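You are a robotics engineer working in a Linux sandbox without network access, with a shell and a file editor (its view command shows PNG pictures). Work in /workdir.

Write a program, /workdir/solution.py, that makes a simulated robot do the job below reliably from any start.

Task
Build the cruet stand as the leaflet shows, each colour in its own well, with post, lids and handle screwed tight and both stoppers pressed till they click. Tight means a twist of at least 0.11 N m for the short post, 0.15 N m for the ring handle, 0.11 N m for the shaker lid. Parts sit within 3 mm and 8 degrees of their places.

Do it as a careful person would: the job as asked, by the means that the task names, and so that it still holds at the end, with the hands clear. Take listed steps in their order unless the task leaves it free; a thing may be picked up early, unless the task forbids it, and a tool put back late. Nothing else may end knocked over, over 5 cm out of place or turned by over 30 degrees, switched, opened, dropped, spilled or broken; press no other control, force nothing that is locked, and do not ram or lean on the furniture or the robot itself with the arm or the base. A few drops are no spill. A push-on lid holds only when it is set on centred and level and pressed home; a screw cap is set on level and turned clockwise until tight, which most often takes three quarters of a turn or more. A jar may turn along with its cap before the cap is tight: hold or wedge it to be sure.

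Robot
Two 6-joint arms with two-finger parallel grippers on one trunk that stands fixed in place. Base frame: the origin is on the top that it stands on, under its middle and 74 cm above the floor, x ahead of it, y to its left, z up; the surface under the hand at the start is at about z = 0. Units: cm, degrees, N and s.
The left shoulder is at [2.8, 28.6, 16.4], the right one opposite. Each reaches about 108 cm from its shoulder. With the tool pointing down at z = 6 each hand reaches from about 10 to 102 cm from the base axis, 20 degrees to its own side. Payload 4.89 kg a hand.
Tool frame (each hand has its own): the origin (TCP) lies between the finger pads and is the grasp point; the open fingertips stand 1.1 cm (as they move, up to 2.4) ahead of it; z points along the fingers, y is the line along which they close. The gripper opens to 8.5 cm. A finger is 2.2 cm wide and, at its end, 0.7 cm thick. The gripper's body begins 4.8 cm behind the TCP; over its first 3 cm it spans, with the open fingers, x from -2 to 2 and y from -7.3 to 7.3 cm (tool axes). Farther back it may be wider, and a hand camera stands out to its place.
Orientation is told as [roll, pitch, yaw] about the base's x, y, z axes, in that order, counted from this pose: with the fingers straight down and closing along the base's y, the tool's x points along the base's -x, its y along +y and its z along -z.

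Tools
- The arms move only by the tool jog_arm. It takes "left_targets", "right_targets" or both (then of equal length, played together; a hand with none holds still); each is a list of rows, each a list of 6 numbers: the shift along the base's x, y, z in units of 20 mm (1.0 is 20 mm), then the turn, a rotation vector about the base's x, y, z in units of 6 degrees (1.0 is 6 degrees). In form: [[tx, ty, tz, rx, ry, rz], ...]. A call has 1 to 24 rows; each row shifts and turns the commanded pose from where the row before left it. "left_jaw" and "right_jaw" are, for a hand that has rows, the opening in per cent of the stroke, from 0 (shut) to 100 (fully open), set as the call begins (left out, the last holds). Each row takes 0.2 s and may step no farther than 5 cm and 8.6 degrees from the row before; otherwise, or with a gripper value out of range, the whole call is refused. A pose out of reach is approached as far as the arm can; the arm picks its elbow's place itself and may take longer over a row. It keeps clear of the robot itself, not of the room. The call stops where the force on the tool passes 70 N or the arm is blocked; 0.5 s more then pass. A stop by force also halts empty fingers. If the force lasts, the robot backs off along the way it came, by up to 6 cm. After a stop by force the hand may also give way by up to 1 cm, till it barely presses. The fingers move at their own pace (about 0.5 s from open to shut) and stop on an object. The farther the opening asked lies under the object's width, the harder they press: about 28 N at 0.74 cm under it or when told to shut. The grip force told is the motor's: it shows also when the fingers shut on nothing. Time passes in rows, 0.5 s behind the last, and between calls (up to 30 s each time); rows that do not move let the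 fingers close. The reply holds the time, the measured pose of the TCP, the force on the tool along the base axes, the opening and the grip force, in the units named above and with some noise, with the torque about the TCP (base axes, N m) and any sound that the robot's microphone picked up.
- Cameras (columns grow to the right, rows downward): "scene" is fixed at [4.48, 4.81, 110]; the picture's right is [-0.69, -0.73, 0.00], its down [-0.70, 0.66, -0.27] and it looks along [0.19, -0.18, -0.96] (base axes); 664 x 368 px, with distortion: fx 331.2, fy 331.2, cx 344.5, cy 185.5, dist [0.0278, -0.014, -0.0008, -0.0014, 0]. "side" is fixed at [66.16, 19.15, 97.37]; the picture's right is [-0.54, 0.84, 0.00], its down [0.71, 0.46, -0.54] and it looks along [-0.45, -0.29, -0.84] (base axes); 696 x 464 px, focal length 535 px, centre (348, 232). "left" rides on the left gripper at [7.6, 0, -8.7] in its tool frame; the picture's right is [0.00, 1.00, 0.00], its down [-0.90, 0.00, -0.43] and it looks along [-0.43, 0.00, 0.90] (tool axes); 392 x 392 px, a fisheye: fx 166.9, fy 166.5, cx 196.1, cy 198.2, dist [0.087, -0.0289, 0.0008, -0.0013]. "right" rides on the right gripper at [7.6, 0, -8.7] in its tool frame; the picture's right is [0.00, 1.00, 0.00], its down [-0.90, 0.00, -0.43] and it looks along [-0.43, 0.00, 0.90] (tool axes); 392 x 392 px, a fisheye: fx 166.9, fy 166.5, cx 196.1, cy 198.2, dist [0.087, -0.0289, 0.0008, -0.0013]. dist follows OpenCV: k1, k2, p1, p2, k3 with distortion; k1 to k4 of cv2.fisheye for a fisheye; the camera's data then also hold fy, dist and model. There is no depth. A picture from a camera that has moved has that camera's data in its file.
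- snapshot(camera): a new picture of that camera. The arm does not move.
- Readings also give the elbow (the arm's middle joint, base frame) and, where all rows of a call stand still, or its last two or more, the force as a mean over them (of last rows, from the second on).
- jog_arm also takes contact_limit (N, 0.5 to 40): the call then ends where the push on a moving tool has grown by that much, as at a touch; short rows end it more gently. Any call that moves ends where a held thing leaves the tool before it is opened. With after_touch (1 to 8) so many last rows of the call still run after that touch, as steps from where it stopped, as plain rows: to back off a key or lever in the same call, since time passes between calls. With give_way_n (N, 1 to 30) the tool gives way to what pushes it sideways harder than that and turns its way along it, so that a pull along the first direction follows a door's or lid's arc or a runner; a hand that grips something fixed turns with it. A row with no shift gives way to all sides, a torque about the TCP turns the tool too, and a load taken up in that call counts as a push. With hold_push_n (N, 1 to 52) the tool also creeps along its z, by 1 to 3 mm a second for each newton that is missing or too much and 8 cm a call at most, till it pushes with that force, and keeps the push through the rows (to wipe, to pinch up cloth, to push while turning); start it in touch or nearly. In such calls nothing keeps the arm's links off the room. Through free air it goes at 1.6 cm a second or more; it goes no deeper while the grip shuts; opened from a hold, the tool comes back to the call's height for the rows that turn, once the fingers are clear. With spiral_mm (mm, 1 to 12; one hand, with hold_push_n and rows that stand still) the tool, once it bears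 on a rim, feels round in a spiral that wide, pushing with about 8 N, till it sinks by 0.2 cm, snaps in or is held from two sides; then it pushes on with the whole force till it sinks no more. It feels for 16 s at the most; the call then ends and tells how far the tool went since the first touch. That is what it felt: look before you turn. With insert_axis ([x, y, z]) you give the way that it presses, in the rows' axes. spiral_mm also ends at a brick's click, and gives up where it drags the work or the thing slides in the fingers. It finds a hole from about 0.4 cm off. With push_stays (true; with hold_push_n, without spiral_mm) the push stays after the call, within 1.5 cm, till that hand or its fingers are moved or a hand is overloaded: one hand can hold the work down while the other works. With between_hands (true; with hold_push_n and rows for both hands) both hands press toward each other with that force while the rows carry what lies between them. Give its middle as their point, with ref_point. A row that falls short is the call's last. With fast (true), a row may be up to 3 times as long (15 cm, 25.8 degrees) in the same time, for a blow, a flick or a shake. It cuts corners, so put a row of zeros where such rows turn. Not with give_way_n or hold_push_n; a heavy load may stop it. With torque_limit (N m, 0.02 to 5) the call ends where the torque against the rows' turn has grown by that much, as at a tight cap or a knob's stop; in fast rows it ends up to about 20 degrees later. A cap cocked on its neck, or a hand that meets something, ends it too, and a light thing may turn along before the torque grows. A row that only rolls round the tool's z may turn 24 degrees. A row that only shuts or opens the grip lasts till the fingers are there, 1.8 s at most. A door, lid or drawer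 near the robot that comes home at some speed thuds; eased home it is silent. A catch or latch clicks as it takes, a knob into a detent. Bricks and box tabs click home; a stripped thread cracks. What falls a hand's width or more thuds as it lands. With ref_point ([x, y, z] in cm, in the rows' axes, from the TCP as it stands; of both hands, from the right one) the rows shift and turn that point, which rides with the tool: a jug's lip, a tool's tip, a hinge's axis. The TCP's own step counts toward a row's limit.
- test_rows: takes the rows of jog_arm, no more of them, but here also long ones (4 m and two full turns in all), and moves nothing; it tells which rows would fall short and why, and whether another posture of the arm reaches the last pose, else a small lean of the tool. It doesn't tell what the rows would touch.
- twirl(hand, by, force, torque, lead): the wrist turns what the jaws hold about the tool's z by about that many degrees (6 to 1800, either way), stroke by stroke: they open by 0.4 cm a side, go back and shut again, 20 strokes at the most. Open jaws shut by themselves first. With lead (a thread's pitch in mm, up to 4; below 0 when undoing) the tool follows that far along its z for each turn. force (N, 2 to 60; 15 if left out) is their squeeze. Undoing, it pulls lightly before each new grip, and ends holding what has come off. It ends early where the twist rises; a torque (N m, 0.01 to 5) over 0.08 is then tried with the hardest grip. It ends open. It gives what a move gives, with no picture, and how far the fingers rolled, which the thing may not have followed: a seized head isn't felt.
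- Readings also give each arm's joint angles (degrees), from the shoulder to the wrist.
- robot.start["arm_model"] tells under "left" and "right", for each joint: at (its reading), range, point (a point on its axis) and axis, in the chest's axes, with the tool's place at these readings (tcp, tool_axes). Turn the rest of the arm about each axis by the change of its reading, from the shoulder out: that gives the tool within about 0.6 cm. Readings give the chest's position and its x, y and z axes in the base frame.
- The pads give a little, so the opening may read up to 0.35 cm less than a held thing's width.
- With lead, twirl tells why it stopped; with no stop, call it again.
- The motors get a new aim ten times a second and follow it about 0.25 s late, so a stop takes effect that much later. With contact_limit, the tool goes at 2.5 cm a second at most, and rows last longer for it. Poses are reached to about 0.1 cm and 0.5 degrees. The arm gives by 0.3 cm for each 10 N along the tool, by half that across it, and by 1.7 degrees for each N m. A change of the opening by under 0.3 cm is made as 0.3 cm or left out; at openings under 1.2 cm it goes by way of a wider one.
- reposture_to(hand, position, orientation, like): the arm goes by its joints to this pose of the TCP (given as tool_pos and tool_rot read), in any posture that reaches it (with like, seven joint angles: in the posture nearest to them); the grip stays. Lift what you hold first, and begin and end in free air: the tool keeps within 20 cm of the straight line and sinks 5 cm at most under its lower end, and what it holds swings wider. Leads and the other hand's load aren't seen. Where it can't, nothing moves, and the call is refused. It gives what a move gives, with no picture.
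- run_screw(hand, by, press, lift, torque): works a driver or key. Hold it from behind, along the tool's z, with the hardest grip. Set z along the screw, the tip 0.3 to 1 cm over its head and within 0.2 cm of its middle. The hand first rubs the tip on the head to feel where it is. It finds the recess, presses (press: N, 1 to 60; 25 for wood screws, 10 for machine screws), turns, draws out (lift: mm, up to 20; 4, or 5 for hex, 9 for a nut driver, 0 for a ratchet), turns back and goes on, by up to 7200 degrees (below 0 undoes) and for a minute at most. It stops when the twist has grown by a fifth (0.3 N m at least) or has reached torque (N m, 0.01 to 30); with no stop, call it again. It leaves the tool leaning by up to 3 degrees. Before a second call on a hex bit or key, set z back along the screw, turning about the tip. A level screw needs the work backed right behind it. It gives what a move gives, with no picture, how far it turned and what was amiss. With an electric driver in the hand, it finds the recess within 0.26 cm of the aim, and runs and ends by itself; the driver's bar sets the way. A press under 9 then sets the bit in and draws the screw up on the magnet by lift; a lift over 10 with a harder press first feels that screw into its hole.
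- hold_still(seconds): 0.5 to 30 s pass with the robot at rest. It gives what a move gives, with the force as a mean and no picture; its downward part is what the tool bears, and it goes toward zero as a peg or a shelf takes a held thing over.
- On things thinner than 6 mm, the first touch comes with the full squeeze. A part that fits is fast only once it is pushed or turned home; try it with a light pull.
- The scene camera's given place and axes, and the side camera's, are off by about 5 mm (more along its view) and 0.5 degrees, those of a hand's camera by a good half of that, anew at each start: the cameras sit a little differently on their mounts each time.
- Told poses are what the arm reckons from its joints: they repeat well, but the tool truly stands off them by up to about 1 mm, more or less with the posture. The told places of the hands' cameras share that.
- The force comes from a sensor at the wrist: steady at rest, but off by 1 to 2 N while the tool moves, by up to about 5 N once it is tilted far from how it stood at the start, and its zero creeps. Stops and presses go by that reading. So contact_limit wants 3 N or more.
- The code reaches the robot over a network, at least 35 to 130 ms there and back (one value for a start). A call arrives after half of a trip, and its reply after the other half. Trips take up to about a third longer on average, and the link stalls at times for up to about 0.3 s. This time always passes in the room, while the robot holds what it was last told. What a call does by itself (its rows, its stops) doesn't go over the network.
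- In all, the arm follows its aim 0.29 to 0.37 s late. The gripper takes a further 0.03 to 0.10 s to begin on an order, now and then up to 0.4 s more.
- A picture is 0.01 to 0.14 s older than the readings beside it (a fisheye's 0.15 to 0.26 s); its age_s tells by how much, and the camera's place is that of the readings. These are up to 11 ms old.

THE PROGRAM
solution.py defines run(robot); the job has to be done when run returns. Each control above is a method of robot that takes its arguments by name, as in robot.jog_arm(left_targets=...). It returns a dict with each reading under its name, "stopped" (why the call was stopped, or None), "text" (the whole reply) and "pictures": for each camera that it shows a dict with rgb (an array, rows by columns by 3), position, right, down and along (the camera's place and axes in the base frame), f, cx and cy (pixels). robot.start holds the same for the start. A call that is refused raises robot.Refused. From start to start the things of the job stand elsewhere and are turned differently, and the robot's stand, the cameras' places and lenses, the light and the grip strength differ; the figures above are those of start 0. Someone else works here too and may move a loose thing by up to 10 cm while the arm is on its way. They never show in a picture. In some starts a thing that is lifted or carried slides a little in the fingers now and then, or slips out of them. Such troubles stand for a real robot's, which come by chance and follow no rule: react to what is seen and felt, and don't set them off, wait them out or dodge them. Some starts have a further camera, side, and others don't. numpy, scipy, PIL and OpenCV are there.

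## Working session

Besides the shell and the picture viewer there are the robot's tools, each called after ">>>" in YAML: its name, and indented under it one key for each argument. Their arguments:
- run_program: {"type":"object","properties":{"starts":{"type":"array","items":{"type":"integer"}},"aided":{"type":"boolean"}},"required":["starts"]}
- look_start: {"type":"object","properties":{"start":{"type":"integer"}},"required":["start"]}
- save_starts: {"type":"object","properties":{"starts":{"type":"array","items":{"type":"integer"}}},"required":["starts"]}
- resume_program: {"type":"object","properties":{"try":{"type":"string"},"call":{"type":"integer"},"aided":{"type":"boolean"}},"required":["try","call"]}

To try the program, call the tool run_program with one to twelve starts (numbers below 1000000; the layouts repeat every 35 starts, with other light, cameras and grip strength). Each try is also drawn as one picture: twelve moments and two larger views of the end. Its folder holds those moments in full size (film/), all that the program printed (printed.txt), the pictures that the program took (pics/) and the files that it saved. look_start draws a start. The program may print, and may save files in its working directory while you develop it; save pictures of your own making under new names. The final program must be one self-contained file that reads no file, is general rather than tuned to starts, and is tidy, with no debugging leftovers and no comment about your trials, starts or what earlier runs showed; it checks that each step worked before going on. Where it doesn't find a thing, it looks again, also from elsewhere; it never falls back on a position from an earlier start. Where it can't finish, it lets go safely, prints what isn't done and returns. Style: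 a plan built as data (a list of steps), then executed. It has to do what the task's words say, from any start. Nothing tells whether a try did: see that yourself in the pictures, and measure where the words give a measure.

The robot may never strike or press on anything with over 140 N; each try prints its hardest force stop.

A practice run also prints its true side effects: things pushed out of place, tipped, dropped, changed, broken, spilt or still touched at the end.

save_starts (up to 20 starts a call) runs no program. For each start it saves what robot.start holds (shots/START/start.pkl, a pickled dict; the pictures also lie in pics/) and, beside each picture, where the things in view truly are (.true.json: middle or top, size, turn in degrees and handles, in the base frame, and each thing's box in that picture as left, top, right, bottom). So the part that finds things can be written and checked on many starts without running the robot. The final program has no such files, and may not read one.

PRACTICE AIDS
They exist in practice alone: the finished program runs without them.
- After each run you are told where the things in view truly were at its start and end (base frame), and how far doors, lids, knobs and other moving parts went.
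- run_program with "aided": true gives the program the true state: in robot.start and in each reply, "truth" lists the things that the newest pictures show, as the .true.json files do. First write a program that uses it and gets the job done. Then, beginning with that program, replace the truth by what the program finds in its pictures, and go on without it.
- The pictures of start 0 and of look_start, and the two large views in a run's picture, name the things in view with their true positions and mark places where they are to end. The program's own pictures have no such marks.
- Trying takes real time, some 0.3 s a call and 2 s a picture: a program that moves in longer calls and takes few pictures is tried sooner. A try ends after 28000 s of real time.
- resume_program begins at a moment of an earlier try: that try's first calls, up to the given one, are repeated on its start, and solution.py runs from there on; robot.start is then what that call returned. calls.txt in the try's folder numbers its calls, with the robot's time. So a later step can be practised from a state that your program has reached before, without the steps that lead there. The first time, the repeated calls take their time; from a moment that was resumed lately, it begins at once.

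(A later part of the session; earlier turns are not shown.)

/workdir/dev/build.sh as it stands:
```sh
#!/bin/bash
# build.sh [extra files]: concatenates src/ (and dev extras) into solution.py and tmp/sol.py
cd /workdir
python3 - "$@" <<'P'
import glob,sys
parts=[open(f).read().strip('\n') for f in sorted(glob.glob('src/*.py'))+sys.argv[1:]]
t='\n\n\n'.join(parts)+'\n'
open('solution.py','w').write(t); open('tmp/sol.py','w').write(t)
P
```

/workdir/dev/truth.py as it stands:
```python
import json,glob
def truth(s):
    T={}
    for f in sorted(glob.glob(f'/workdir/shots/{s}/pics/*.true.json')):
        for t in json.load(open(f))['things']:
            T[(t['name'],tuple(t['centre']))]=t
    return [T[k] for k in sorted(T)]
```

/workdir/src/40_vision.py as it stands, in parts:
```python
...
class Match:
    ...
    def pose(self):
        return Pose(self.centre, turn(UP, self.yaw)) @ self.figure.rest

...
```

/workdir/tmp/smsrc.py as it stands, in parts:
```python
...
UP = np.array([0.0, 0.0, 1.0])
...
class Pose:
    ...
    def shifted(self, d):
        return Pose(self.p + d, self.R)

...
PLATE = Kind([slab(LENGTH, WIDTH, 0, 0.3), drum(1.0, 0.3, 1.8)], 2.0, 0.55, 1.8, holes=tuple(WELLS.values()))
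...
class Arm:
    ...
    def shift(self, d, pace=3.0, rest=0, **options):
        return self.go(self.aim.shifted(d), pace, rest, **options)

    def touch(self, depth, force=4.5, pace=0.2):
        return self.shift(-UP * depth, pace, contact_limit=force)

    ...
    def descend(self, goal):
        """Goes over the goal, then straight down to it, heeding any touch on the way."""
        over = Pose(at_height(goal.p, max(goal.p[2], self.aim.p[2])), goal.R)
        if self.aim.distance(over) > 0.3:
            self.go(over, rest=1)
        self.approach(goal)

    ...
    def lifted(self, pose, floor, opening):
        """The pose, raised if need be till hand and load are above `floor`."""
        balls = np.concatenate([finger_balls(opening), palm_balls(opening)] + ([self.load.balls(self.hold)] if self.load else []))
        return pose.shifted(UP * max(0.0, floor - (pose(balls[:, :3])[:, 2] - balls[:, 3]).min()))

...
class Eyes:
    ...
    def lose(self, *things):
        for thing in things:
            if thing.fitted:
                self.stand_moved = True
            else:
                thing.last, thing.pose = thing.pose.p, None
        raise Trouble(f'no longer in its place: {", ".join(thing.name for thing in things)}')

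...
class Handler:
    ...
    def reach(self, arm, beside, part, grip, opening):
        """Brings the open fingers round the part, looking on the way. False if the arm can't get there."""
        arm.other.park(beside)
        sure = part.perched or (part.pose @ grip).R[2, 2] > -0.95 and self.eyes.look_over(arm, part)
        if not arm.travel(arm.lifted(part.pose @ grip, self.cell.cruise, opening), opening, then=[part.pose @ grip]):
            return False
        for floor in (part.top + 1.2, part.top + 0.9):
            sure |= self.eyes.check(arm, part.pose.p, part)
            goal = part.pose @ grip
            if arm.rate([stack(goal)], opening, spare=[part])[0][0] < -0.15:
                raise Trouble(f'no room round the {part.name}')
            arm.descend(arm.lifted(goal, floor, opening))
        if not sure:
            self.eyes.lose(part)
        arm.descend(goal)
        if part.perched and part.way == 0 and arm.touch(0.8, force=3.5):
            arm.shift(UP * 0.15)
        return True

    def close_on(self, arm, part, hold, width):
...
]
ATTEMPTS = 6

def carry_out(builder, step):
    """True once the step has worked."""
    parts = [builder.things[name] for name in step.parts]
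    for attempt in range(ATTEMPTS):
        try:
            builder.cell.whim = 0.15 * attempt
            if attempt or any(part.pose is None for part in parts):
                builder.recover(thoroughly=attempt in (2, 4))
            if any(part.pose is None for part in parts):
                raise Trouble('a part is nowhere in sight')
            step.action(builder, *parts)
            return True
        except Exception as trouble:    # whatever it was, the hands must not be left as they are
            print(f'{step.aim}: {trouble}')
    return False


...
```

View /workdir/tmp/crop.png

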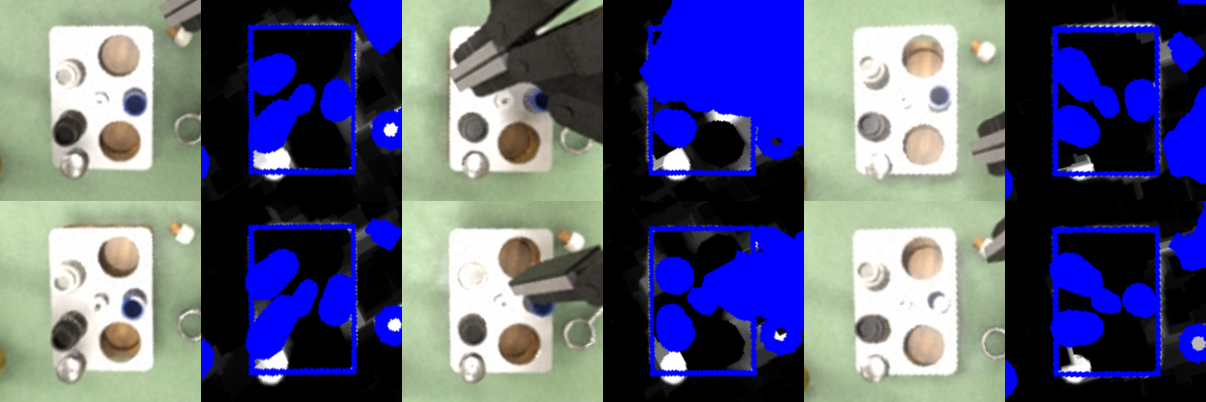

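```bash
cd /workdir; python3 - <<'P'
import sys; sys.path.insert(0,'dev'); from ed import sub
sub('80',"""            arm.descend(arm.lifted(goal, floor, opening))
        if not sure:
            self.eyes.lose(part)
        arm.descend(goal)
        if part.perched and part.way == 0 and arm.touch(0.8, force=3.5):
            arm.shift(UP * 0.15)
        return True
""","""            self.come_down(arm, part, grip, arm.lifted(goal, floor, opening))
        if not sure:
            self.eyes.lose(part)
        self.come_down(arm, part, grip, goal)
        if part.perched and part.way == 0 and arm.touch(0.8, force=3.5):
            arm.shift(UP * 0.15)
        return True

    def come_down(self, arm, part, grip, goal):
        \"\"\"A plate that the fingers meet too early rests on other things; it is taken that much higher next time.\"\"\"
        try:
            arm.descend(goal)
        except Trouble:
            if part.kind is PLATE:
                part.pose = part.pose.shifted(UP * max(arm.pose.p[2] + 0.25 - (part.pose @ grip).p[2], 0.65))
            raise
""")
sub('90','ATTEMPTS = 6','ATTEMPTS = 8')
sub('90','attempt in (2, 4)','attempt in (2, 5)')
P
dev/build.sh dev/harness.py
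```

```text
(no output)
```

>>> run_program:
  starts: [9,10,12,14,15,17,18,19]
  aided: true

```text
start 9: the program ran to its end; ended at 2133 s after 1361 calls; force stops 0; side effects: none; picture: runs/051_start9/film.png
truly, at the start (base frame, cm): cruet stand foot middle [28.5, 11.0, 1.6], turned -96.0 degrees; guard plate middle [40.3, -25.2, 0.9], turned -79.0 degrees; oil cruet middle [44.7, 9.7, 5.9], turned -121.0 degrees; vinegar cruet middle [27.4, 30.7, 5.9], turned 77.0 degrees; salt shaker middle [27.9, -7.1, 3.5], turned 138.0 degrees; pepper shaker middle [52.6, 32.6, 3.5], turned 89.0 degrees; toothpick cup middle [16.5, -10.5, 3.1], turned 150.0 degrees; short post middle [41.1, 20.0, 0.9], turned 63.0 degrees; ring handle middle [31.2, 52.1, 0.6], turned 98.0 degrees; shaker lid middle [10.8, -28.2, 0.9], turned 100.0 degrees; shaker lid middle [24.3, 41.3, 0.9], turned 19.0 degrees; cruet stopper middle [37.3, 31.0, 1.3], turned 35.0 degrees; cruet stopper middle [35.5, 48.4, 1.3], turned -159.0 degrees; leaflet middle [66.1, 2.2, 13.3], turned -92.0 degrees; parts block middle [43.0, 38.5, 1.2], turned -90.0 degrees
truly, at the end (base frame, cm): cruet stand foot middle [28.7, 11.3, 1.6], turned -96.0 degrees; guard plate middle [28.7, 11.3, 5.5], turned -97.0 degrees; oil cruet middle [31.5, 16.4, 7.1], turned -92.0 degrees; vinegar cruet middle [30.3, 5.9, 7.1], turned 56.0 degrees; salt shaker middle [25.5, 14.9, 4.7], turned 160.0 degrees; pepper shaker middle [24.8, 8.6, 4.7], turned -90.0 degrees; toothpick cup middle [32.9, 10.9, 4.3], turned -142.0 degrees; short post middle [28.7, 11.3, 4.7], turned 164.0 degrees; ring handle middle [28.7, 11.3, 13.7], turned 121.0 degrees; shaker lid middle [25.5, 14.9, 8.1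], turned -53.0 degrees; shaker lid middle [24.8, 8.6, 8.1], turned 58.0 degrees; cruet stopper middle [30.3, 5.9, 13.4], turned 36.0 degrees; cruet stopper middle [31.5, 16.4, 13.4], turned 59.0 degrees
    287 heard: thud
   DROP 290 plate [47. -5. 17.] stand [28. 11.] -> [([46.7, -4.6, 0.9], 0)]
lay the guard plate on the post: dropped
screw a lid onto the salt shaker: the left arm stopped: out of reach
screw a lid onto the salt shaker: the left arm stopped: out of reach
screw a lid onto the salt shaker: the left arm stopped: out of reach
screw a lid onto the salt shaker: the left arm stopped: out of reach
    732 heard: thud
   DROP 735 lid 2 [ 23. -13.  18.] stand [29. 11.] -> [([23.1, -16.0, 0.9], 180), ([24.7, 8.3, 8.1], 0)]
screw a lid onto the salt shaker: dropped
    1055 heard: thud
   DROP 1058 oil [45. 10. 16.] stand [29. 11.] -> [([44.8, 9.8, 5.9], 0)]
stand the oil cruet in its well: dropped
The cruet stand is built.
calls 0:0 1:100 2:128 3:266 4:344 5:375 6:405 7:440 8:594 9:989 10:1038 11:1104 12:1166 13:1253 14:1357 end 1361 robot 2132 s real 1287 s

start 10: the program ran to its end; ended at 2578 s after 1848 calls; force stops 0; side effects: cruet stopper on the floor; picture: runs/051_start10/film.png
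truly, at the start (base frame, cm): cruet stand foot middle [37.4, 12.7, 1.6], turned 157.0 degrees; guard plate middle [58.1, -18.3, 0.9], turned -92.0 degrees; oil cruet middle [22.3, -30.8, 2.5], turned -97.0 degrees; vinegar cruet middle [26.2, 36.2, 5.9], turned -162.0 degrees; salt shaker middle [40.4, -16.5, 3.5], turned 95.0 degrees; pepper shaker middle [21.8, 4.0, 3.5], turned -159.0 degrees; toothpick cup middle [45.8, -20.5, 3.1], turned 73.0 degrees; short post middle [35.4, 31.4, 0.9], turned 150.0 degrees; ring handle middle [55.1, 35.0, 0.6], turned -171.0 degrees; shaker lid middle [20.9, -7.6, 0.9], turned -7.0 degrees; shaker lid middle [41.7, 30.6, 0.9], turned 96.0 degrees; cruet stopper middle [21.8, 28.5, 1.3], turned 2.0 degrees; cruet stopper middle [20.6, 16.2, 1.3], turned 176.0 degrees; parts block middle [48.0, 33.5, 1.2], turned -90.0 degrees; leaflet middle [70.8, 13.5, 13.3], turned -89.0 degrees
truly, at the end (base frame, cm): cruet stand foot middle [37.6, 12.9, 1.6], turned 156.0 degrees; guard plate middle [37.6, 12.9, 5.5], turned 155.0 degrees; oil cruet middle [41.6, 8.8, 7.1], turned -101.0 degrees; vinegar cruet middle [31.9, 13.1, 7.1], turned -125.0 degrees; salt shaker middle [42.0, 14.9, 4.7], turned -23.0 degrees; pepper shaker middle [36.2, 17.6, 4.7], turned 143.0 degrees; toothpick cup middle [35.8, 9.2, 4.3], turned 64.0 degrees; short post middle [37.6, 12.9, 4.7], turned 64.0 degrees; ring handle middle [55.1, 35.0, 0.6], turned -171.0 degrees; shaker lid middle [42.0, 14.9, 8.1], turned -134.0 degrees; shaker lid middle [36.2, 17.6, 8.1], turned -91.0 degrees; cruet stopper middle [28.0, -59.6, -72.8], turned -112.0 degrees; cruet stopper middle [31.9, 13.1, 13.4], turned -108.0 degrees
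   DROP 279 plate [40. -4. 16.] stand [38. 13.] -> [([40.3, -4.5, 2.0], 6)]
lay the guard plate on the post: dropped
lay the guard plate on the post: the right hand met something on its way
lay the guard plate on the post: the right hand met something on its way
    581 heard: thud
   DROP 584 lid 1 [39. 22. 14.] stand [38. 13.] -> [([20.9, -7.6, 0.9], 0), ([42.3, 21.3, 0.9], 180)]
screw a lid onto the pepper shaker: dropped
    1056 heard: thud
    1057 heard: thud
   DROP 1059 stopper 2 [36. 10. 37.] stand [38. 13.] -> [([28.0, -59.6, -72.8], 72), ([31.9, 13.1, 13.4], 0)]
press a stopper into the oil cruet: dropped
press a stopper into the oil cruet: no longer in its place: stopper 2
press a stopper into the oil cruet: no longer in its place: stopper 2
press a stopper into the oil cruet: no longer in its place: stopper 2
press a stopper into the oil cruet: no longer in its place: stopper 2
press a stopper into the oil cruet: no longer in its place: stopper 2
press a stopper into the oil cruet: no longer in its place: stopper 2
press a stopper into the oil cruet: no longer in its place: stopper 2
Not done: press a stopper into the oil cruet; screw the ring handle onto the post; take the hands away
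calls 0:0 1:100 2:128 3:255 4:455 5:486 6:531 7:562 8:763 9:855 10:888 11:948 12:1034 end 1848 robot 2578 s real 1371 s

start 12: the program ran to its end; ended at 1693 s after 1124 calls; force stops 0; side effects: none; picture: runs/051_start12/film.png
truly, at the start (base frame, cm): cruet stand foot middle [35.6, 9.4, 1.6], turned -4.0 degrees; guard plate middle [39.1, -19.9, 0.9], turned -175.0 degrees; oil cruet middle [39.0, -3.4, 5.9], turned -70.0 degrees; vinegar cruet middle [11.5, 10.8, 5.9], turned -13.0 degrees; salt shaker middle [25.2, -25.4, 3.5], turned -135.0 degrees; pepper shaker middle [51.0, 7.0, 3.5], turned 5.0 degrees; toothpick cup middle [24.8, -18.4, 3.1], turned -143.0 degrees; short post middle [36.9, 42.1, 0.9], turned 3.0 degrees; ring handle middle [65.7, 35.4, 0.6], turned -18.0 degrees; shaker lid middle [28.0, -2.4, 0.9], turned 2.0 degrees; shaker lid middle [31.7, 23.6, 0.9], turned 138.0 degrees; cruet stopper middle [19.4, 21.5, 1.3], turned 30.0 degrees; cruet stopper middle [40.9, 21.0, 1.3], turned 66.0 degrees; parts block middle [48.0, 28.5, 1.2], turned -90.0 degrees; leaflet middle [68.3, 2.9, 13.3], turned -97.0 degrees
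truly, at the end (base frame, cm): cruet stand foot middle [35.6, 9.6, 1.6], turned -5.0 degrees; guard plate middle [35.6, 9.6, 5.5], turned -6.0 degrees; oil cruet middle [30.5, 12.2, 7.1], turned -92.0 degrees; vinegar cruet middle [41.1, 11.2, 7.1], turned -18.0 degrees; salt shaker middle [32.0, 6.3, 4.7], turned 104.0 degrees; pepper shaker middle [38.4, 5.7, 4.7], turned -96.0 degrees; toothpick cup middle [36.0, 13.7, 4.3], turned -164.0 degrees; short post middle [35.6, 9.6, 4.7], turned 12.0 degrees; ring handle middle [35.6, 9.6, 13.7], turned 107.0 degrees; shaker lid middle [38.4, 5.7, 8.1], turned 156.0 degrees; shaker lid middle [32.0, 6.3, 8.1], turned -4.0 degrees; cruet stopper middle [41.1, 11.2, 13.4], turned 144.0 degrees; cruet stopper middle [30.5, 12.2, 13.4], turned 155.0 degrees
screw the post onto the foot: no longer in its place: post
    366 heard: thud
   DROP 369 salt [ 31. -15.  18.] stand [36.  9.] -> [([31.1, -15.2, 3.5], 0)]
stand the salt shaker in its well: dropped
    508 heard: thud
   DROP 511 lid 2 [33. 18. 15.] stand [36. 10.] -> [([38.4, 5.7, 8.1], 0), ([32.6, 18.4, 0.9], 0)]
screw a lid onto the salt shaker: dropped
screw a lid onto the salt shaker: no longer in its place: lid 2
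    861 heard: thud
   DROP 864 stopper 1 [21. 23. 16.] stand [35. 10.] -> [([19.6, 21.6, 1.3], 90), ([40.9, 21.0, 1.3], 90)]
press a stopper into the vinegar cruet: dropped
The cruet stand is built.
calls 0:0 1:100 2:100 3:244 4:285 5:318 6:349 7:415 8:491 9:756 10:789 11:841 12:940 13:1022 14:1120 end 1124 robot 1693 s real 1050 s

start 14: the program ran to its end; ended at 2062 s after 1587 calls; force stops 0; side effects: none; picture: runs/051_start14/film.png
truly, at the start (base frame, cm): cruet stand foot middle [29.7, -9.9, 1.6], turned 157.0 degrees; guard plate middle [44.8, -36.6, 0.9], turned -173.0 degrees; oil cruet middle [21.9, -24.8, 5.9], turned -4.0 degrees; vinegar cruet middle [32.2, 26.3, 5.9], turned 120.0 degrees; salt shaker middle [44.5, -15.7, 3.5], turned 71.0 degrees; pepper shaker middle [12.3, -3.2, 3.5], turned 170.0 degrees; toothpick cup middle [14.9, -15.6, 3.1], turned -167.0 degrees; short post middle [47.3, -1.9, 0.9], turned 34.0 degrees; ring handle middle [43.0, 8.2, 0.6], turned 58.0 degrees; shaker lid middle [30.6, -26.4, 0.9], turned -98.0 degrees; shaker lid middle [29.5, 17.8, 0.9], turned -38.0 degrees; cruet stopper middle [11.8, 9.4, 1.3], turned -9.0 degrees; cruet stopper middle [30.8, 12.0, 1.3], turned -96.0 degrees; leaflet middle [64.7, -4.4, 13.3], turned -86.0 degrees; parts block middle [43.0, 18.5, 1.2], turned -90.0 degrees
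truly, at the end (base frame, cm): cruet stand foot middle [29.6, -9.9, 1.6], turned 156.0 degrees; guard plate middle [29.5, -9.9, 5.5], turned 158.0 degrees; oil cruet middle [21.8, 8.0, 5.9], turned -34.0 degrees; vinegar cruet middle [32.2, 26.3, 5.9], turned 120.0 degrees; salt shaker middle [33.9, -7.8, 4.7], turned 46.0 degrees; pepper shaker middle [28.0, -5.3, 4.7], turned -2.0 degrees; toothpick cup middle [27.9, -13.6, 4.3], turned -130.0 degrees; short post middle [29.6, -9.9, 4.7], turned 16.0 degrees; ring handle middle [43.0, 8.2, 0.6], turned 58.0 degrees; shaker lid middle [33.2, -15.1, 2.3], turned 44.0 degrees; shaker lid middle [28.0, -5.3, 8.1], turned 137.0 degrees; cruet stopper middle [11.8, 9.4, 1.3], turned -9.0 degrees; cruet stopper middle [30.8, 12.0, 1.3], turned -96.0 degrees
    288 heard: thud
   DROP 291 plate [ 38. -32.  16.] stand [ 30. -10.] -> [([38.4, -32.1, 1.8], 6)]
lay the guard plate on the post: dropped
lay the guard plate on the post: the right hand met something on its way
lay the guard plate on the post: the right hand met something on its way
    678 heard: thud
   DROP 681 lid 2 [ 34. -12.  15.] stand [ 29. -10.] -> [([33.2, -15.1, 2.3], 165), ([28.0, -5.3, 8.1], 0)]
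screw a lid onto the salt shaker: dropped
screw a lid onto the salt shaker: a part is nowhere in sight
screw a lid onto the salt shaker: no longer in its place: lid 2
screw a lid onto the salt shaker: no longer in its place: lid 2
screw a lid onto the salt shaker: no longer in its place: lid 2
screw a lid onto the salt shaker: no longer in its place: lid 2
screw a lid onto the salt shaker: no longer in its place: lid 2
screw a lid onto the salt shaker: a part is nowhere in sight
Not done: screw a lid onto the salt shaker; stand the vinegar cruet in its well; stand the oil cruet in its well; press a stopper into the vinegar cruet; press a stopper into the oil cruet; screw the ring handle onto the post; take the hands away
calls 0:0 1:96 2:122 3:264 4:454 5:487 6:537 7:582 8:661 end 1587 robot 2061 s real 1140 s

start 15: the program ran to its end; ended at 1992 s after 1309 calls; force stops 0; side effects: none; picture: runs/051_start15/film.png
truly, at the start (base frame, cm): cruet stand foot middle [41.3, 8.2, 1.6], turned -134.0 degrees; guard plate middle [39.6, -23.2, 0.9], turned 75.0 degrees; oil cruet middle [11.5, -17.5, 5.9], turned 11.0 degrees; vinegar cruet middle [11.6, 2.8, 5.9], turned 119.0 degrees; salt shaker middle [26.1, -13.8, 3.5], turned -80.0 degrees; pepper shaker middle [35.9, 37.7, 3.5], turned 43.0 degrees; toothpick cup middle [26.2, -30.4, 3.1], turned 134.0 degrees; short post middle [23.4, 5.0, 0.9], turned -123.0 degrees; ring handle middle [10.3, 19.7, 0.6], turned -150.0 degrees; shaker lid middle [20.4, -24.4, 0.9], turned 117.0 degrees; shaker lid middle [22.6, 38.2, 0.9], turned 69.0 degrees; cruet stopper middle [37.9, 43.6, 1.3], turned -71.0 degrees; cruet stopper middle [23.9, 32.3, 1.3], turned 180.0 degrees; leaflet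 middle [65.7, 9.3, 13.3], turned -89.0 degrees; parts block middle [43.0, 28.5, 1.2], turned -90.0 degrees
truly, at the end (base frame, cm): cruet stand foot middle [41.4, 8.5, 1.6], turned -136.0 degrees; guard plate middle [41.4, 8.5, 5.5], turned -136.0 degrees; oil cruet middle [46.7, 10.6, 7.1], turned 130.0 degrees; vinegar cruet middle [39.1, 3.2, 7.1], turned 68.0 degrees; salt shaker middle [41.1, 13.3, 4.7], turned -92.0 degrees; pepper shaker middle [36.5, 8.9, 4.7], turned -142.0 degrees; toothpick cup middle [44.2, 5.5, 4.3], turned 45.0 degrees; ring handle middle [41.4, 8.5, 13.7], turned 39.0 degrees; shaker lid middle [41.1, 13.3, 8.1], turned 70.0 degrees; shaker lid middle [36.5, 8.9, 8.1], turned -135.0 degrees; cruet stopper middle [46.7, 10.6, 13.4], turned -143.0 degrees; cruet stopper middle [39.1, 3.2, 13.4], turned -170.0 degrees
    119 heard: thud, thud
   DROP 122 post [ 21. -12.  43.] stand [41.  8.] -> [([23.2, -13.1, 2.7], 0)]
screw the post onto the foot: dropped
stand the cup in its well: no longer in its place: salt
    353 heard: thud
   DROP 356 cup [ 40. -15.  20.] stand [41.  8.] -> [([40.3, -14.9, 3.1], 0)]
stand the cup in its well: dropped
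    slid 452 cup 0.19
   LEFT 784 go rise carry [[12.66, 2.28, 16.2]]
stand the vinegar cruet in its well: the vinegar has slipped out of the fingers
   DROP 878 oil [37.  3. 21.] stand [41.  8.] -> [([51.1, 23.7, 3.1], 109)]
stand the oil cruet in its well: dropped
stand the oil cruet in its well: no room round the oil
    slid 1241 handle 0.26
The cruet stand is built.
calls 0:0 1:100 2:100 3:262 4:310 5:475 6:508 7:569 8:684 9:769 10:856 11:1077 12:1142 13:1204 14:1305 end 1309 robot 1992 s real 1274 s

start 17: the program ran to its end; ended at 1983 s after 1614 calls; force stops 0; side effects: none; picture: runs/051_start17/film.png
truly, at the start (base frame, cm): cruet stand foot middle [35.1, 4.9, 1.6], turned -93.0 degrees; guard plate middle [51.5, 5.0, 0.9], turned -90.0 degrees; oil cruet middle [19.0, 11.1, 5.9], turned -163.0 degrees; vinegar cruet middle [27.6, 30.3, 5.9], turned -55.0 degrees; salt shaker middle [28.9, -14.7, 3.5], turned 80.0 degrees; pepper shaker middle [26.1, 39.2, 3.5], turned -172.0 degrees; toothpick cup middle [36.2, -27.8, 3.1], turned -117.0 degrees; short post middle [38.2, 19.3, 0.9], turned 170.0 degrees; ring handle middle [50.8, 56.3, 0.6], turned 128.0 degrees; shaker lid middle [38.4, -20.3, 0.9], turned -71.0 degrees; shaker lid middle [27.2, 57.9, 0.9], turned -111.0 degrees; cruet stopper middle [52.4, 49.0, 1.3], turned 157.0 degrees; cruet stopper middle [19.0, 19.6, 1.3], turned 2.0 degrees; leaflet middle [70.2, 20.6, 13.3], turned -89.0 degrees; parts block middle [46.9, 41.1, 1.2], turned -104.0 degrees
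truly, at the end (base frame, cm): cruet stand foot middle [35.1, 4.8, 1.6], turned -94.0 degrees; guard plate middle [35.2, 4.8, 5.5], turned -93.0 degrees; oil cruet middle [19.0, 11.1, 5.9], turned -163.0 degrees; vinegar cruet middle [27.6, 30.3, 5.9], turned -55.0 degrees; salt shaker middle [31.8, 8.2, 4.7], turned 93.0 degrees; pepper shaker middle [31.4, 1.8, 4.7], turned -145.0 degrees; toothpick cup middle [39.3, 4.7, 4.3], turned -47.0 degrees; short post middle [35.1, 4.8, 4.7], turned 85.0 degrees; ring handle middle [50.8, 56.3, 0.6], turned 128.0 degrees; shaker lid middle [38.4, -20.3, 0.9], turned -71.0 degrees; shaker lid middle [37.8, 10.8, 2.1], turned 103.0 degrees; cruet stopper middle [52.4, 49.0, 1.3], turned 157.0 degrees; cruet stopper middle [19.0, 19.6, 1.3], turned 2.0 degrees
    249 heard: thud
   DROP 252 plate [52.  2. 16.] stand [35.  5.] -> [([52.6, 1.9, 0.9], 0)]
lay the guard plate on the post: dropped
    441 heard: thud
   DROP 444 lid 1 [36.  8. 15.] stand [35.  5.] -> [([38.4, -20.3, 0.9], 0), ([37.8, 10.8, 2.1], 180)]
screw a lid onto the pepper shaker: dropped
screw a lid onto the pepper shaker: a part is nowhere in sight
screw a lid onto the pepper shaker: a part is nowhere in sight
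screw a lid onto the pepper shaker: a part is nowhere in sight
screw a lid onto the pepper shaker: a part is nowhere in sight
screw a lid onto the pepper shaker: a part is nowhere in sight
screw a lid onto the pepper shaker: a part is nowhere in sight
screw a lid onto the pepper shaker: a part is nowhere in sight
Not done: screw a lid onto the pepper shaker; screw a lid onto the salt shaker; stand the vinegar cruet in its well; stand the oil cruet in its well; press a stopper into the vinegar cruet; press a stopper into the oil cruet; screw the ring handle onto the post; take the hands away
calls 0:0 1:100 2:100 3:228 4:320 5:353 6:389 7:420 end 1614 robot 1982 s real 1068 s

start 18: the program ran to its end; ended at 1588 s after 1047 calls; force stops 0; side effects: none; picture: runs/051_start18/film.png
truly, at the start (base frame, cm): cruet stand foot middle [43.4, -3.4, 1.6], turned -161.0 degrees; guard plate middle [41.0, -28.9, 0.9], turned -5.0 degrees; oil cruet middle [27.6, -44.0, 5.9], turned -16.0 degrees; vinegar cruet middle [35.0, 35.0, 5.9], turned -9.0 degrees; salt shaker middle [43.1, -17.5, 3.5], turned -31.0 degrees; pepper shaker middle [15.4, 28.0, 3.5], turned -6.0 degrees; toothpick cup middle [35.8, -40.1, 3.1], turned 155.0 degrees; short post middle [55.1, 40.1, 0.9], turned 117.0 degrees; ring handle middle [52.3, 14.2, 0.6], turned 151.0 degrees; shaker lid middle [26.9, -5.0, 0.9], turned 9.0 degrees; shaker lid middle [22.9, 13.2, 0.9], turned -15.0 degrees; cruet stopper middle [38.2, 12.9, 1.3], turned -167.0 degrees; cruet stopper middle [19.1, 21.6, 1.3], turned 66.0 degrees; parts block middle [48.0, 23.5, 1.2], turned -90.0 degrees; leaflet middle [69.3, -1.2, 13.3], turned -90.0 degrees
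truly, at the end (base frame, cm): cruet stand foot middle [43.1, -3.3, 1.6], turned -163.0 degrees; guard plate middle [43.1, -3.2, 5.5], turned -162.0 degrees; oil cruet middle [48.9, -3.8, 7.1], turned -45.0 degrees; vinegar cruet middle [38.7, -6.9, 7.1], turned -10.0 degrees; salt shaker middle [45.1, 1.2, 4.7], turned -159.0 degrees; pepper shaker middle [39.0, -0.7, 4.7], turned -146.0 degrees; toothpick cup middle [44.3, -7.1, 4.3], turned -159.0 degrees; short post middle [43.1, -3.3, 4.7], turned -9.0 degrees; ring handle middle [43.1, -3.3, 13.7], turned 99.0 degrees; shaker lid middle [39.0, -0.7, 8.1], turned 154.0 degrees; shaker lid middle [45.1, 1.2, 8.1], turned 150.0 degrees; cruet stopper middle [38.7, -6.9, 13.4], turned -173.0 degrees; cruet stopper middle [48.9, -3.8, 13.4], turned 44.0 degrees
    284 heard: thud
   DROP 287 plate [ 40. -28.  16.] stand [43. -3.] -> [([38.7, -25.9, 0.9], 0)]
lay the guard plate on the post: dropped
    536 heard: thud
   DROP 539 lid 2 [34.  9. 14.] stand [43. -3.] -> [([39.0, -0.7, 8.1], 0), ([34.5, 8.4, 0.9], 0)]
screw a lid onto the salt shaker: dropped
    669 heard: thud
   DROP 672 vinegar [41. 25. 18.] stand [43. -3.] -> [([40.8, 25.2, 5.9], 0)]
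stand the vinegar cruet in its well: dropped
   LEFT 700 go rise carry [[40.76, 25.07, 18.21]]
stand the vinegar cruet in its well: the vinegar has slipped out of the fingers
The cruet stand is built.
calls 0:0 1:100 2:126 3:263 4:340 5:371 6:404 7:437 8:519 9:650 10:790 11:822 12:885 13:945 14:1043 end 1047 robot 1588 s real 990 s

start 19: the program ran to its end; ended at 1805 s after 1145 calls; force stops 0; side effects: none; picture: runs/051_start19/film.png
truly, at the start (base frame, cm): cruet stand foot middle [34.1, 9.9, 1.6], turned -89.0 degrees; guard plate middle [50.9, -26.2, 0.9], turned -124.0 degrees; oil cruet middle [36.8, -7.1, 5.9], turned -129.0 degrees; vinegar cruet middle [46.1, 15.7, 5.9], turned 20.0 degrees; salt shaker middle [19.8, -18.6, 3.5], turned -161.0 degrees; pepper shaker middle [33.1, 48.8, 3.5], turned -86.0 degrees; toothpick cup middle [20.9, 4.7, 3.1], turned 43.0 degrees; short post middle [44.7, -6.6, 0.9], turned 49.0 degrees; ring handle middle [37.0, 32.6, 0.6], turned 4.0 degrees; shaker lid middle [20.4, -2.7, 0.9], turned 20.0 degrees; shaker lid middle [23.8, 30.3, 0.9], turned -97.0 degrees; cruet stopper middle [49.6, 6.8, 1.3], turned -28.0 degrees; cruet stopper middle [35.5, 21.5, 1.3], turned 179.0 degrees; leaflet middle [69.3, 21.4, 13.3], turned -84.0 degrees; parts block middle [48.0, 33.5, 1.2], turned -90.0 degrees
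truly, at the end (base frame, cm): cruet stand foot middle [33.8, 10.0, 1.6], turned -92.0 degrees; guard plate middle [33.8, 10.0, 5.5], turned -92.0 degrees; oil cruet middle [36.2, 15.2, 7.1], turned -153.0 degrees; vinegar cruet middle [35.8, 4.7, 7.1], turned 47.0 degrees; salt shaker middle [30.3, 13.4, 4.7], turned 116.0 degrees; pepper shaker middle [30.0, 7.0, 4.7], turned 116.0 degrees; toothpick cup middle [38.0, 9.9, 4.3], turned 70.0 degrees; short post middle [33.8, 10.0, 4.7], turned -106.0 degrees; ring handle middle [33.8, 10.0, 13.7], turned 110.0 degrees; shaker lid middle [30.3, 13.4, 8.1], turned -138.0 degrees; shaker lid middle [30.0, 7.0, 8.1], turned 45.0 degrees; cruet stopper middle [35.8, 4.7, 13.4], turned 63.0 degrees; cruet stopper middle [36.2, 15.2, 13.4], turned -116.0 degrees
    120 heard: thud, thud
   DROP 123 post [ 26. -20.  47.] stand [34. 10.] -> [([39.8, -9.2, 0.9], 90)]
screw the post onto the foot: dropped
screw the post onto the foot: no longer in its place: post
    408 heard: thud
   DROP 411 plate [ 54. -10.  17.] stand [34. 10.] -> [([54.2, -10.0, 0.9], 0)]
lay the guard plate on the post: dropped
   LEFT 509 go rise carry [[33.03, 48.65, 17.57]]
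stand the pepper shaker in its well: the pepper has slipped out of the fingers
    slid 608 salt 0.16
    944 heard: thud
   DROP 947 stopper 2 [38. 19. 20.] stand [34. 10.] -> [([35.9, 4.7, 13.4], 0), ([44.5, 14.6, 1.7], 180)]
press a stopper into the oil cruet: dropped
    slid 1079 handle 0.13
The cruet stand is built.
calls 0:0 1:100 2:100 3:385 4:461 5:493 6:584 7:616 8:695 9:772 10:805 11:838 12:925 13:1046 14:1141 end 1145 robot 1804 s real 1069 s
```

```bash
cd /workdir; grep -n 'STOP\|TEST' runs/051_start9/trace.txt | cut -c1-420 | head -12; awk '$1+0>=594 && $1+0<=640' runs/051_start9/trace.txt | grep -v 'snap\|TEST\|STOP' | cut -c1-150; for x in 15:784 18:700 19:509; do s=${x%:*}; n=${x#*:}; awk -v n=$n '$1+0>=n-2 && $1+0<=n+1' runs/051_start$s/trace.txt | cut -c1-260; done
```

```text
683:608 STOP None ["left hand out of reach, approached as far as the arm can: row 5 (row 5: the arm would meet the robot's body; short by 0.0 cm and 13.0 degrees)"] q[75.0, 39.2, 0.0, 86.0, 125.5, 89.9, -77.7] [70.5, -24.7, 0.0, 84.7, 59.9, 90.2, 0.6]
701:623 STOP None ["left hand out of reach, approached as far as the arm can: row 5 (row 5: the arm would meet the robot's body; short by 0.0 cm and 11.0 degrees)"] q[74.9, 39.6, 0.0, 84.9, 123.9, 90.1, -78.5] [70.5, -24.7, 0.0, 84.7, 59.9, 90.2, 0.6]
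769:696 STOP None ["left hand out of reach, approached as far as the arm can: row 5 (row 5: the arm would meet the robot's body; short by 0.0 cm and 9.0 degrees)"] q[74.6, 39.5, 0.0, 85.2, 124.0, 89.8, -81.2] [70.5, -24.8, 0.0, 84.8, 60.0, 90.2, 0.6]
788:711 STOP None ["left hand out of reach, approached as far as the arm can: row 5 (row 5: the arm would meet the robot's body; short by 0.0 cm and 8.0 degrees)"] q[74.7, 39.2, 0.0, 85.9, 125.1, 90.0, -82.4] [70.5, -24.8, 0.0, 84.8, 60.0, 90.2, 0.6]
594 927 rise<screw_lid l [24.47, 8.4, 15.91] [0.1, -0.2, -65.8] w0.0 F[0.1, 0.4, -0.8] T[-0.07, 0.04, -0.02] 
596 933 follow<follow<travel r [2.17, -12.92, 50.39] [-0.2, 0.1, 69.9] w8.51 F[-0.8, -0.4, 0.3] T[0.04, -0.12, 0.01] 
598 936 follow<follow<travel l [10.9, -28.06, 15.66] [0.2, 0.2, -74.8] w4.61 F[0.2, 0.3, -1.1] T[-0.04, 0.04, -0.03] 
599 937 rest<shoot<check l [10.91, -28.06, 15.67] [0.2, 0.2, -74.8] w4.61 F[0.4, 0.3, -1.2] T[-0.04, 0.07, -0.04] 
601 943 approach<descend<come_down l [10.78, -28.12, 5.04] [0.1, 0.2, -74.8] w4.61 F[0.0, 0.2, -1.2] T[-0.02, 0.03, -0.01] 
602 944 rest<shoot<check l [10.77, -28.12, 5.05] [0.1, 0.2, -74.8] w4.61 F[-0.1, 0.1, -1.1] T[-0.01, 0.01, -0.01] 
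604 945 approach<descend<come_down l [10.87, -28.25, 4.74] [0.1, 0.2, -74.8] w4.61 F[-0.6, -0.5, -0.3] T[0.08, -0.07, -0.01] 
605 946 approach<descend<come_down l [10.94, -28.16, 2.65] [-0.1, -0.2, -75.3] w4.61 F[0.0, -0.4, -0.8] T[0.06, 0.01, 0.02] 
606 948 grip<take_from_above<fetch l [10.94, -28.16, 2.65] [-0.1, -0.3, -75.3] w3.26 F[0.0, -0.4, -0.6] T[0.05, 0.01, 0.01] 
607 949 grip<take_from_above<fetch l [10.94, -28.16, 2.65] [-0.1, -0.3, -75.3] w4.29 F[-0.2, -0.5, -1.0] T[0.07, -0.01, 0.01] 
608 951 roll<take_from_above<fetch l [10.94, -28.16, 2.63] [0.3, -0.1, -152.7] w4.29 F[0.0, -0.2, -1.0] T[0.03, 0.04, 0.0] 
609 952 grip<recover l [10.94, -28.16, 2.63] [0.3, -0.1, -152.7] w5.09 F[0.1, -0.6, -1.0] T[0.09, 0.05, 0.0] 
610 954 rise<recover l [10.94, -28.15, 18.66] [0.4, -0.1, -152.7] w5.09 F[-0.8, 0.0, -1.6] T[-0.01, -0.1, -0.02] 
611 955 rise<recover r [2.18, -12.91, 50.39] [-0.2, 0.1, 69.9] w8.51 F[-0.5, -0.4, 0.2] T[0.04, -0.07, 0.01] 
613 960 follow<follow<travel l [10.98, -28.22, 15.68] [0.0, -0.2, -75.1] w4.54 F[-0.1, 0.4, -0.4] T[-0.05, 0.01, -0.02] 
614 961 rest<shoot<check l [10.98, -28.22, 15.68] [0.0, -0.2, -75.1] w4.54 F[-0.2, 0.4, -0.2] T[-0.04, -0.01, -0.02] 
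616 966 approach<descend<come_down l [10.98, -28.14, 5.09] [0.0, -0.2, -75.1] w4.54 F[0.1, 0.3, -0.7] T[-0.05, 0.03, -0.01] 
617 968 rest<shoot<check l [10.98, -28.14, 5.09] [0.0, -0.2, -75.1] w4.54 F[0.1, 0.2, -0.6] T[-0.04, 0.04, -0.01] 
619 969 approach<descend<come_down l [11.14, -28.16, 4.71] [0.0, -0.2, -75.2] w4.54 F[-1.6, 0.1, 0.0] T[-0.01, -0.2, -0.01] 
620 970 approach<descend<come_down l [11.19, -28.19, 2.66] [0.2, 0.3, -74.6] w4.54 F[-0.5, 0.1, -0.8] T[-0.01, -0.05, -0.01] 
621 972 grip<take_from_above<fetch l [11.18, -28.2, 2.67] [0.0, 0.4, -74.7] w3.26 F[-0.4, 0.2, -0.9] T[-0.04, -0.05, -0.02] 
622 974 grip<take_from_above<fetch l [11.18, -28.2, 2.66] [0.0, 0.4, -74.7] w4.29 F[-0.4, 0.3, -0.8] T[-0.05, -0.05, -0.02] 
623 975 roll<take_from_above<fetch l [11.19, -28.21, 2.65] [-0.6, 0.3, -153.4] w4.29 F[0.0, -0.1, -0.4] T[0.0, 0.02, 0.0] 
624 977 grip<recover l [11.19, -28.21, 2.65] [-0.6, 0.3, -153.4] w5.09 F[0.1, -0.2, -0.5] T[0.02, 0.04, 0.0] 
625 979 rise<recover l [11.14, -28.19, 18.6] [-0.5, 0.2, -153.4] w5.09 F[-0.7, -0.1, -2.2] T[0.02, -0.07, -0.02] 
626 980 rise<recover r [2.18, -12.91, 50.39] [-0.2, 0.1, 69.9] w8.51 F[-0.6, -0.2, 0.1] T[0.02, -0.09, 0.0] 
628 984 follow<follow<travel l [31.28, 16.23, 25.93] [-0.2, 24.9, -120.3] w5.09 F[-1.5, 1.4, -1.0] T[-0.13, -0.19, -0.15] 
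629 985 rest<shoot<look_from l [31.28, 16.23, 25.93] [-0.2, 24.9, -120.3] w5.09 F[-1.4, 1.2, -1.1] T[-0.11, -0.19, -0.13] 
632 987 follow<follow<travel l [16.55, 9.64, 25.9] [0.1, 25.0, -150.1] w5.09 F[-2.2, 1.9, -0.5] T[-0.21, -0.25, -0.16] 
633 988 rest<shoot<look_from l [16.56, 9.64, 25.9] [0.1, 25.0, -150.1] w5.09 F[-2.2, 1.8, -0.5] T[-0.21, -0.26, -0.17] 
636 991 follow<follow<travel l [30.6, 1.15, 25.87] [-0.1, 25.1, -135.3] w5.09 F[-2.2, 2.2, -0.9] T[-0.26, -0.27, -0.18] 
637 992 rest<shoot<look_from l [30.59, 1.16, 25.87] [-0.1, 25.1, -135.3] w5.09 F[-2.1, 2.3, -1.0] T[-0.27, -0.27, -0.2] 
640 997 follow<follow<travel l [28.23, 49.76, 29.87] [0.0, 25.2, -45.4] w5.09 F[1.1, -1.4, -2.4] T[0.25, 0.27, -0.08] 
782 1164 approach<descend<come_down l [12.66, 2.25, 6.17] [0.2, 45.3, -29.9] w6.31 F[-2.9, 0.4, 0.9] T[-0.1, -0.36, -0.11] 
783 1165 grip<close_on<take l [12.67, 2.3, 6.19] [0.0, 45.2, -30.0] w4.97 F[-2.5, 1.0, 0.9] T[-0.1, -0.3, -0.07] 
784 STOP stopped in row 5 (left hand): the held thing left the tool; the commanded pose is now the measured one [] q[51.3, 12.0, 0.0, 105.1, 74.1, 75.0, 15.4] [70.1, -25.3, 0.0, 85.3, 60.5, 90.1, 0.1]
784 1167 rise<carry<put_down l [12.66, 2.28, 16.2] [-0.1, 45.0, -30.0] w0.0 F[-2.8, 1.2, 0.1] T[-0.14, -0.26, -0.06] ['stopped in row 5 (left hand): the held thing left the tool; the commanded pose is now the measured one']
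785 1168 rise<recover l [12.64, 2.3, 18.9] [-0.1, 44.9, -30.0] w0.0 F[-2.4, 0.9, -0.2] T[-0.1, -0.19, -0.05] 
698 1033 roll<take_from_above<fetch l [40.76, 25.14, 7.75] [0.4, 0.4, -45.0] w6.0 F[0.0, -1.0, 1.0] T[0.16, -0.02, 0.0] 
699 1035 grip<close_on<take_from_above l [40.75, 25.14, 7.76] [0.3, 0.4, -45.1] w5.0 F[-0.5, -1.2, 0.9] T[0.18, -0.09, 0.0] 
700 STOP stopped in row 5 (left hand): the held thing left the tool; the commanded pose is now the measured one [] q[6.0, -13.2, 0.0, 126.3, 113.1, 90.5, -39.1] [-34.5, -25.1, 0.0, 85.2, 60.3, 90.5, 0.8]
700 1036 rise<carry<bring l [40.76, 25.07, 18.21] [0.4, 0.3, -45.1] w0.0 F[-0.6, -1.2, -0.1] T[0.17, -0.1, -0.01] ['stopped in row 5 (left hand): the held thing left the tool; the commanded pose is now the measured one']
701 1037 rise<recover l [40.76, 25.1, 18.93] [0.3, 0.5, -45.1] w0.0 F[-0.3, -1.2, 0.1] T[0.18, -0.07, 0.01] 
507 757 roll<take_from_above<fetch l [33.07, 48.71, 6.92] [0.1, 0.0, 0.0] w4.36 F[0.7, -0.7, 0.9] T[0.14, 0.11, 0.02] 
508 758 grip<close_on<take_from_above l [33.06, 48.71, 6.94] [0.1, 0.0, 0.1] w3.37 F[0.7, -0.5, 0.7] T[0.09, 0.14, 0.03] 
509 STOP stopped in row 4 (left hand): the held thing left the tool; the commanded pose is now the measured one [] q[-42.8, -33.7, 0.0, 138.5, 104.8, 89.8, -42.7] [-34.9, -24.9, 0.0, 85.1, 60.1, 90.2, 0.1]
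509 760 rise<carry<bring l [33.03, 48.65, 17.57] [-0.1, -0.1, 0.1] w0.0 F[0.0, 0.1, 1.2] T[0.01, 0.03, 0.0] ['stopped in row 4 (left hand): the held thing left the tool; the commanded pose is now the measured one']
510 760 rise<recover l [33.03, 48.66, 18.89] [-0.2, 0.0, 0.1] w0.0 F[0.4, 0.5, -0.5] T[-0.06, 0.07, 0.0] 
```

```bash
cd /workdir; sed -n 80,200p dev/mock.py; sed -n '/STEP 8/,/STEP 9/p' runs/051_start12/trace.txt | grep -v 'look_from\|snap\|follow\|AIMOFF' | cut -c1-170 | head -40
```

```text
            if t.kind.rolls and rng.random()<.4: P=on_side(at_height(P.p,t.kind.axis_height),rng.uniform(0,360))
            pts=np.concatenate([s.moved(P).skin(0) for s in t.kind.solids])
            if min(s.distance(pts).min() for s in cell.solids([t])+cell.pedestals)>1 and min(s.moved(P).distance(np.array([o.pose.p for o in cell.solids([t])])).min() for s in t.kind.solids)>1 and inside(cell.outline,pts).min()>1: t.pose=P; break
def one(k,seed,stop=99):
    LOG.clear(); B=Builder(R(k)); t0=time.time()
    def survey():
        c=B.cell
        for arm in c.arms: arm.shift(UP*max(1.0,34-arm.pose.p[2]))
        setup(c,k,seed); n=len(B.eyes.views_of_table())
        if n<8: LOG.append(f'views{n}')
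        miss=[t.name for t in c.missing]
        if miss: LOG.append(f'missing{miss}')
    B.eyes.survey=survey; B.eyes.search=B.eyes.review=lambda:None
    res='ok'
    import io,contextlib
    out=io.StringIO()
    for i,step in enumerate(PLAN):
        if i==stop: return B
        if any(B.things[n].pose is None for n in step.parts): continue
        with contextlib.redirect_stdout(out): good=carry_out(B,step)
        if not good: res=f'FAIL {i}'; break
    msgs=list(dict.fromkeys(l.split(': ',1)[-1] for l in out.getvalue().splitlines()))
    extra=[x for x in LOG if not (x.startswith(('post','stopper')) and 'U(' in x and sum(y.split('>')[0]==x.split('>')[0] for y in LOG)==1)]
    if res!='ok' or msgs or V or len(extra)>5: print(k,seed,res,'%ds'%(time.time()-t0),' '.join(extra[:9]),msgs or '',flush=True)
    return B,res
if __name__=='__main__':
    a=[x for x in sys.argv[1:] if x!='-v']
    ks=range(int(a[0]),int(a[1])+1); seed=int(a[2]) if len(a)>2 else 0
    import multiprocessing as mp
    def f(k):
        try: return one(k,seed)[1]
        except Exception as e:
            import traceback; print(k,'CRASH',traceback.format_exc()[-400:]); return 'crash'
    with mp.Pool(2) as p: r=p.map(f,ks,1)
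    print('ok',r.count('ok'),'of',len(r))
# STEP 8 screw a lid onto the salt shaker
494 735 rest<shoot<check r [31.67, 23.54, 15.72] [0.1, -0.5, 120.2] w4.56 F[0.0, 0.4, 0.8] T[-0.04, 0.03, 0.03] 
# check True lid 2 err[-0.05  0.12 -0.05] tilt0 dyaw-138
496 740 approach<descend<come_down r [31.56, 23.7, 5.05] [0.1, -0.4, 120.2] w4.56 F[0.3, -0.1, 0.7] T[0.03, 0.05, 0.03] 
497 741 rest<shoot<check r [31.56, 23.7, 5.07] [0.1, -0.5, 120.2] w4.56 F[0.1, 0.0, 0.9] T[0.02, 0.03, 0.03] 
# check True lid 2 err[ 0.02  0.05 -0.05] tilt0 dyaw-138
499 742 approach<descend<come_down r [31.68, 23.62, 4.76] [0.2, 0.0, 119.7] w4.56 F[0.4, 0.0, 0.8] T[0.01, 0.06, 0.03] 
500 744 approach<descend<come_down r [31.75, 23.71, 2.66] [-0.3, 0.2, 120.2] w4.56 F[0.0, 0.7, 0.7] T[-0.1, 0.02, 0.04] 
501 745 grip<take_from_above<fetch r [31.75, 23.7, 2.66] [-0.3, 0.2, 120.2] w3.28 F[0.0, 0.7, 0.8] T[-0.09, 0.01, 0.04] 
502 746 grip<take_from_above<fetch r [31.75, 23.71, 2.65] [-0.3, 0.2, 120.2] w4.28 F[0.3, 0.5, 0.7] T[-0.07, 0.05, 0.04] 
503 748 roll<take_from_above<fetch r [31.74, 23.7, 2.71] [-0.3, -0.4, 29.9] w4.28 F[-0.2, 0.5, 0.5] T[-0.07, -0.03, 0.04] 
504 749 grip<close_on<take_from_above r [31.74, 23.71, 2.71] [-0.3, -0.4, 30.1] w3.28 F[-0.4, 0.6, 0.8] T[-0.06, -0.02, 0.05] 
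505 751 rise<carry<bring r [31.76, 23.7, 17.24] [-0.3, -0.4, 30.1] w3.28 F[-0.7, 0.4, -0.3] T[-0.05, -0.09, 0.03] 
# PRINT     508 heard: thud
# PRINT    DROP 511 lid 2 [33. 18. 15.] stand [36. 10.] -> [([38.4, 5.7, 8.1], 0), ([32.6, 18.4, 0.9], 0)]
# PRINT screw a lid onto the salt shaker: dropped
512 759 rise<recover l [34.9, 45.96, 50.25] [0.2, 0.0, 35.0] w3.88 F[-0.5, -0.1, -0.6] T[0.02, -0.08, 0.02] 
513 760 rise<recover r [32.76, 16.09, 19.01] [-0.2, -0.5, 67.2] w0.0 F[-0.4, 0.5, 0.3] T[-0.05, -0.03, 0.02] 
#   match block q0.98 s0.35 [-0.4  0.4]
# check True lid 2 err[ 0.   -0.09 -0.05] tilt0 dyaw-161
534 784 rest<shoot<check l [32.95, 18.77, 16.01] [0.0, 29.9, 44.7] w0.0 F[-0.3, 0.4, -0.5] T[-0.09, -0.02, 0.06] 
#   match block q0.00 s0.00 [-2.65 -2.65]
#   match block q0.00 s0.00 [-1.59 -1.59]
#   match lid 2 q0.53 s0.01 [ 0.38 -0.6 ]
#   match stopper 2 q0.00 s0.00 [ 0.7  -2.02]
#   match stopper 2 q0.00 s0.00 [-0.23 -1.51]
# check False lid 2 err[ 0.   -0.09 -0.05] tilt0 dyaw-161
536 789 approach<descend<come_down l [32.98, 18.73, 5.42] [0.0, 29.9, 44.7] w0.0 F[-0.2, 0.2, 0.1] T[-0.05, -0.06, 0.05] 
537 790 rest<shoot<check l [32.97, 18.73, 5.42] [0.0, 29.9, 44.7] w0.0 F[-0.4, 0.1, -0.4] T[-0.06, -0.04, 0.05] 
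#   match lid 2 q0.42 s0.00 [0.53 0.15]
#   match stopper 2 q0.00 s0.00 [-1.55 -2.54]
#   match stopper 2 q0.00 s0.00 [-0.23 -1.51]
# check False lid 2 err[ 0.   -0.09 -0.05] tilt0 dyaw-161
539 792 approach<descend<come_down l [32.98, 18.76, 5.1] [0.3, 30.3, 45.4] w0.0 F[-0.4, 0.2, -0.1] T[-0.07, -0.07, 0.07] 
540 793 approach<descend<come_down l [32.96, 18.73, 4.91] [0.0, 29.9, 45.2] w0.0 F[-0.1, -0.2, 0.4] T[0.02, -0.06, 0.03] 
541 795 touch<feel_way_up<fetch l [33.0, 18.72, 4.31] [0.0, 29.9, 45.2] w0.0 F[0.4, -0.1, 0.4] T[-0.02, -0.02, 0.01] ['TOUCH']
542 796 feel_way_up<fetch<bring l [32.95, 18.72, 6.34] [0.0, 29.9, 45.2] w0.0 F[-0.3, -0.7, -0.8] T[0.0, -0.02, 0.01] 
543 798 rise<feel_way_up<fetch l [32.95, 18.73, 16.06] [-0.1, 29.8, 45.2] w0.0 F[0.0, -0.1, -0.9] T[-0.06, 0.03, 0.02] 
# felt True lid 2 err[ 0.   -0.09 -0.05] tilt0 dyaw-161 1
#   match block q0.00 s0.00 [-2.65 -0.79]
```

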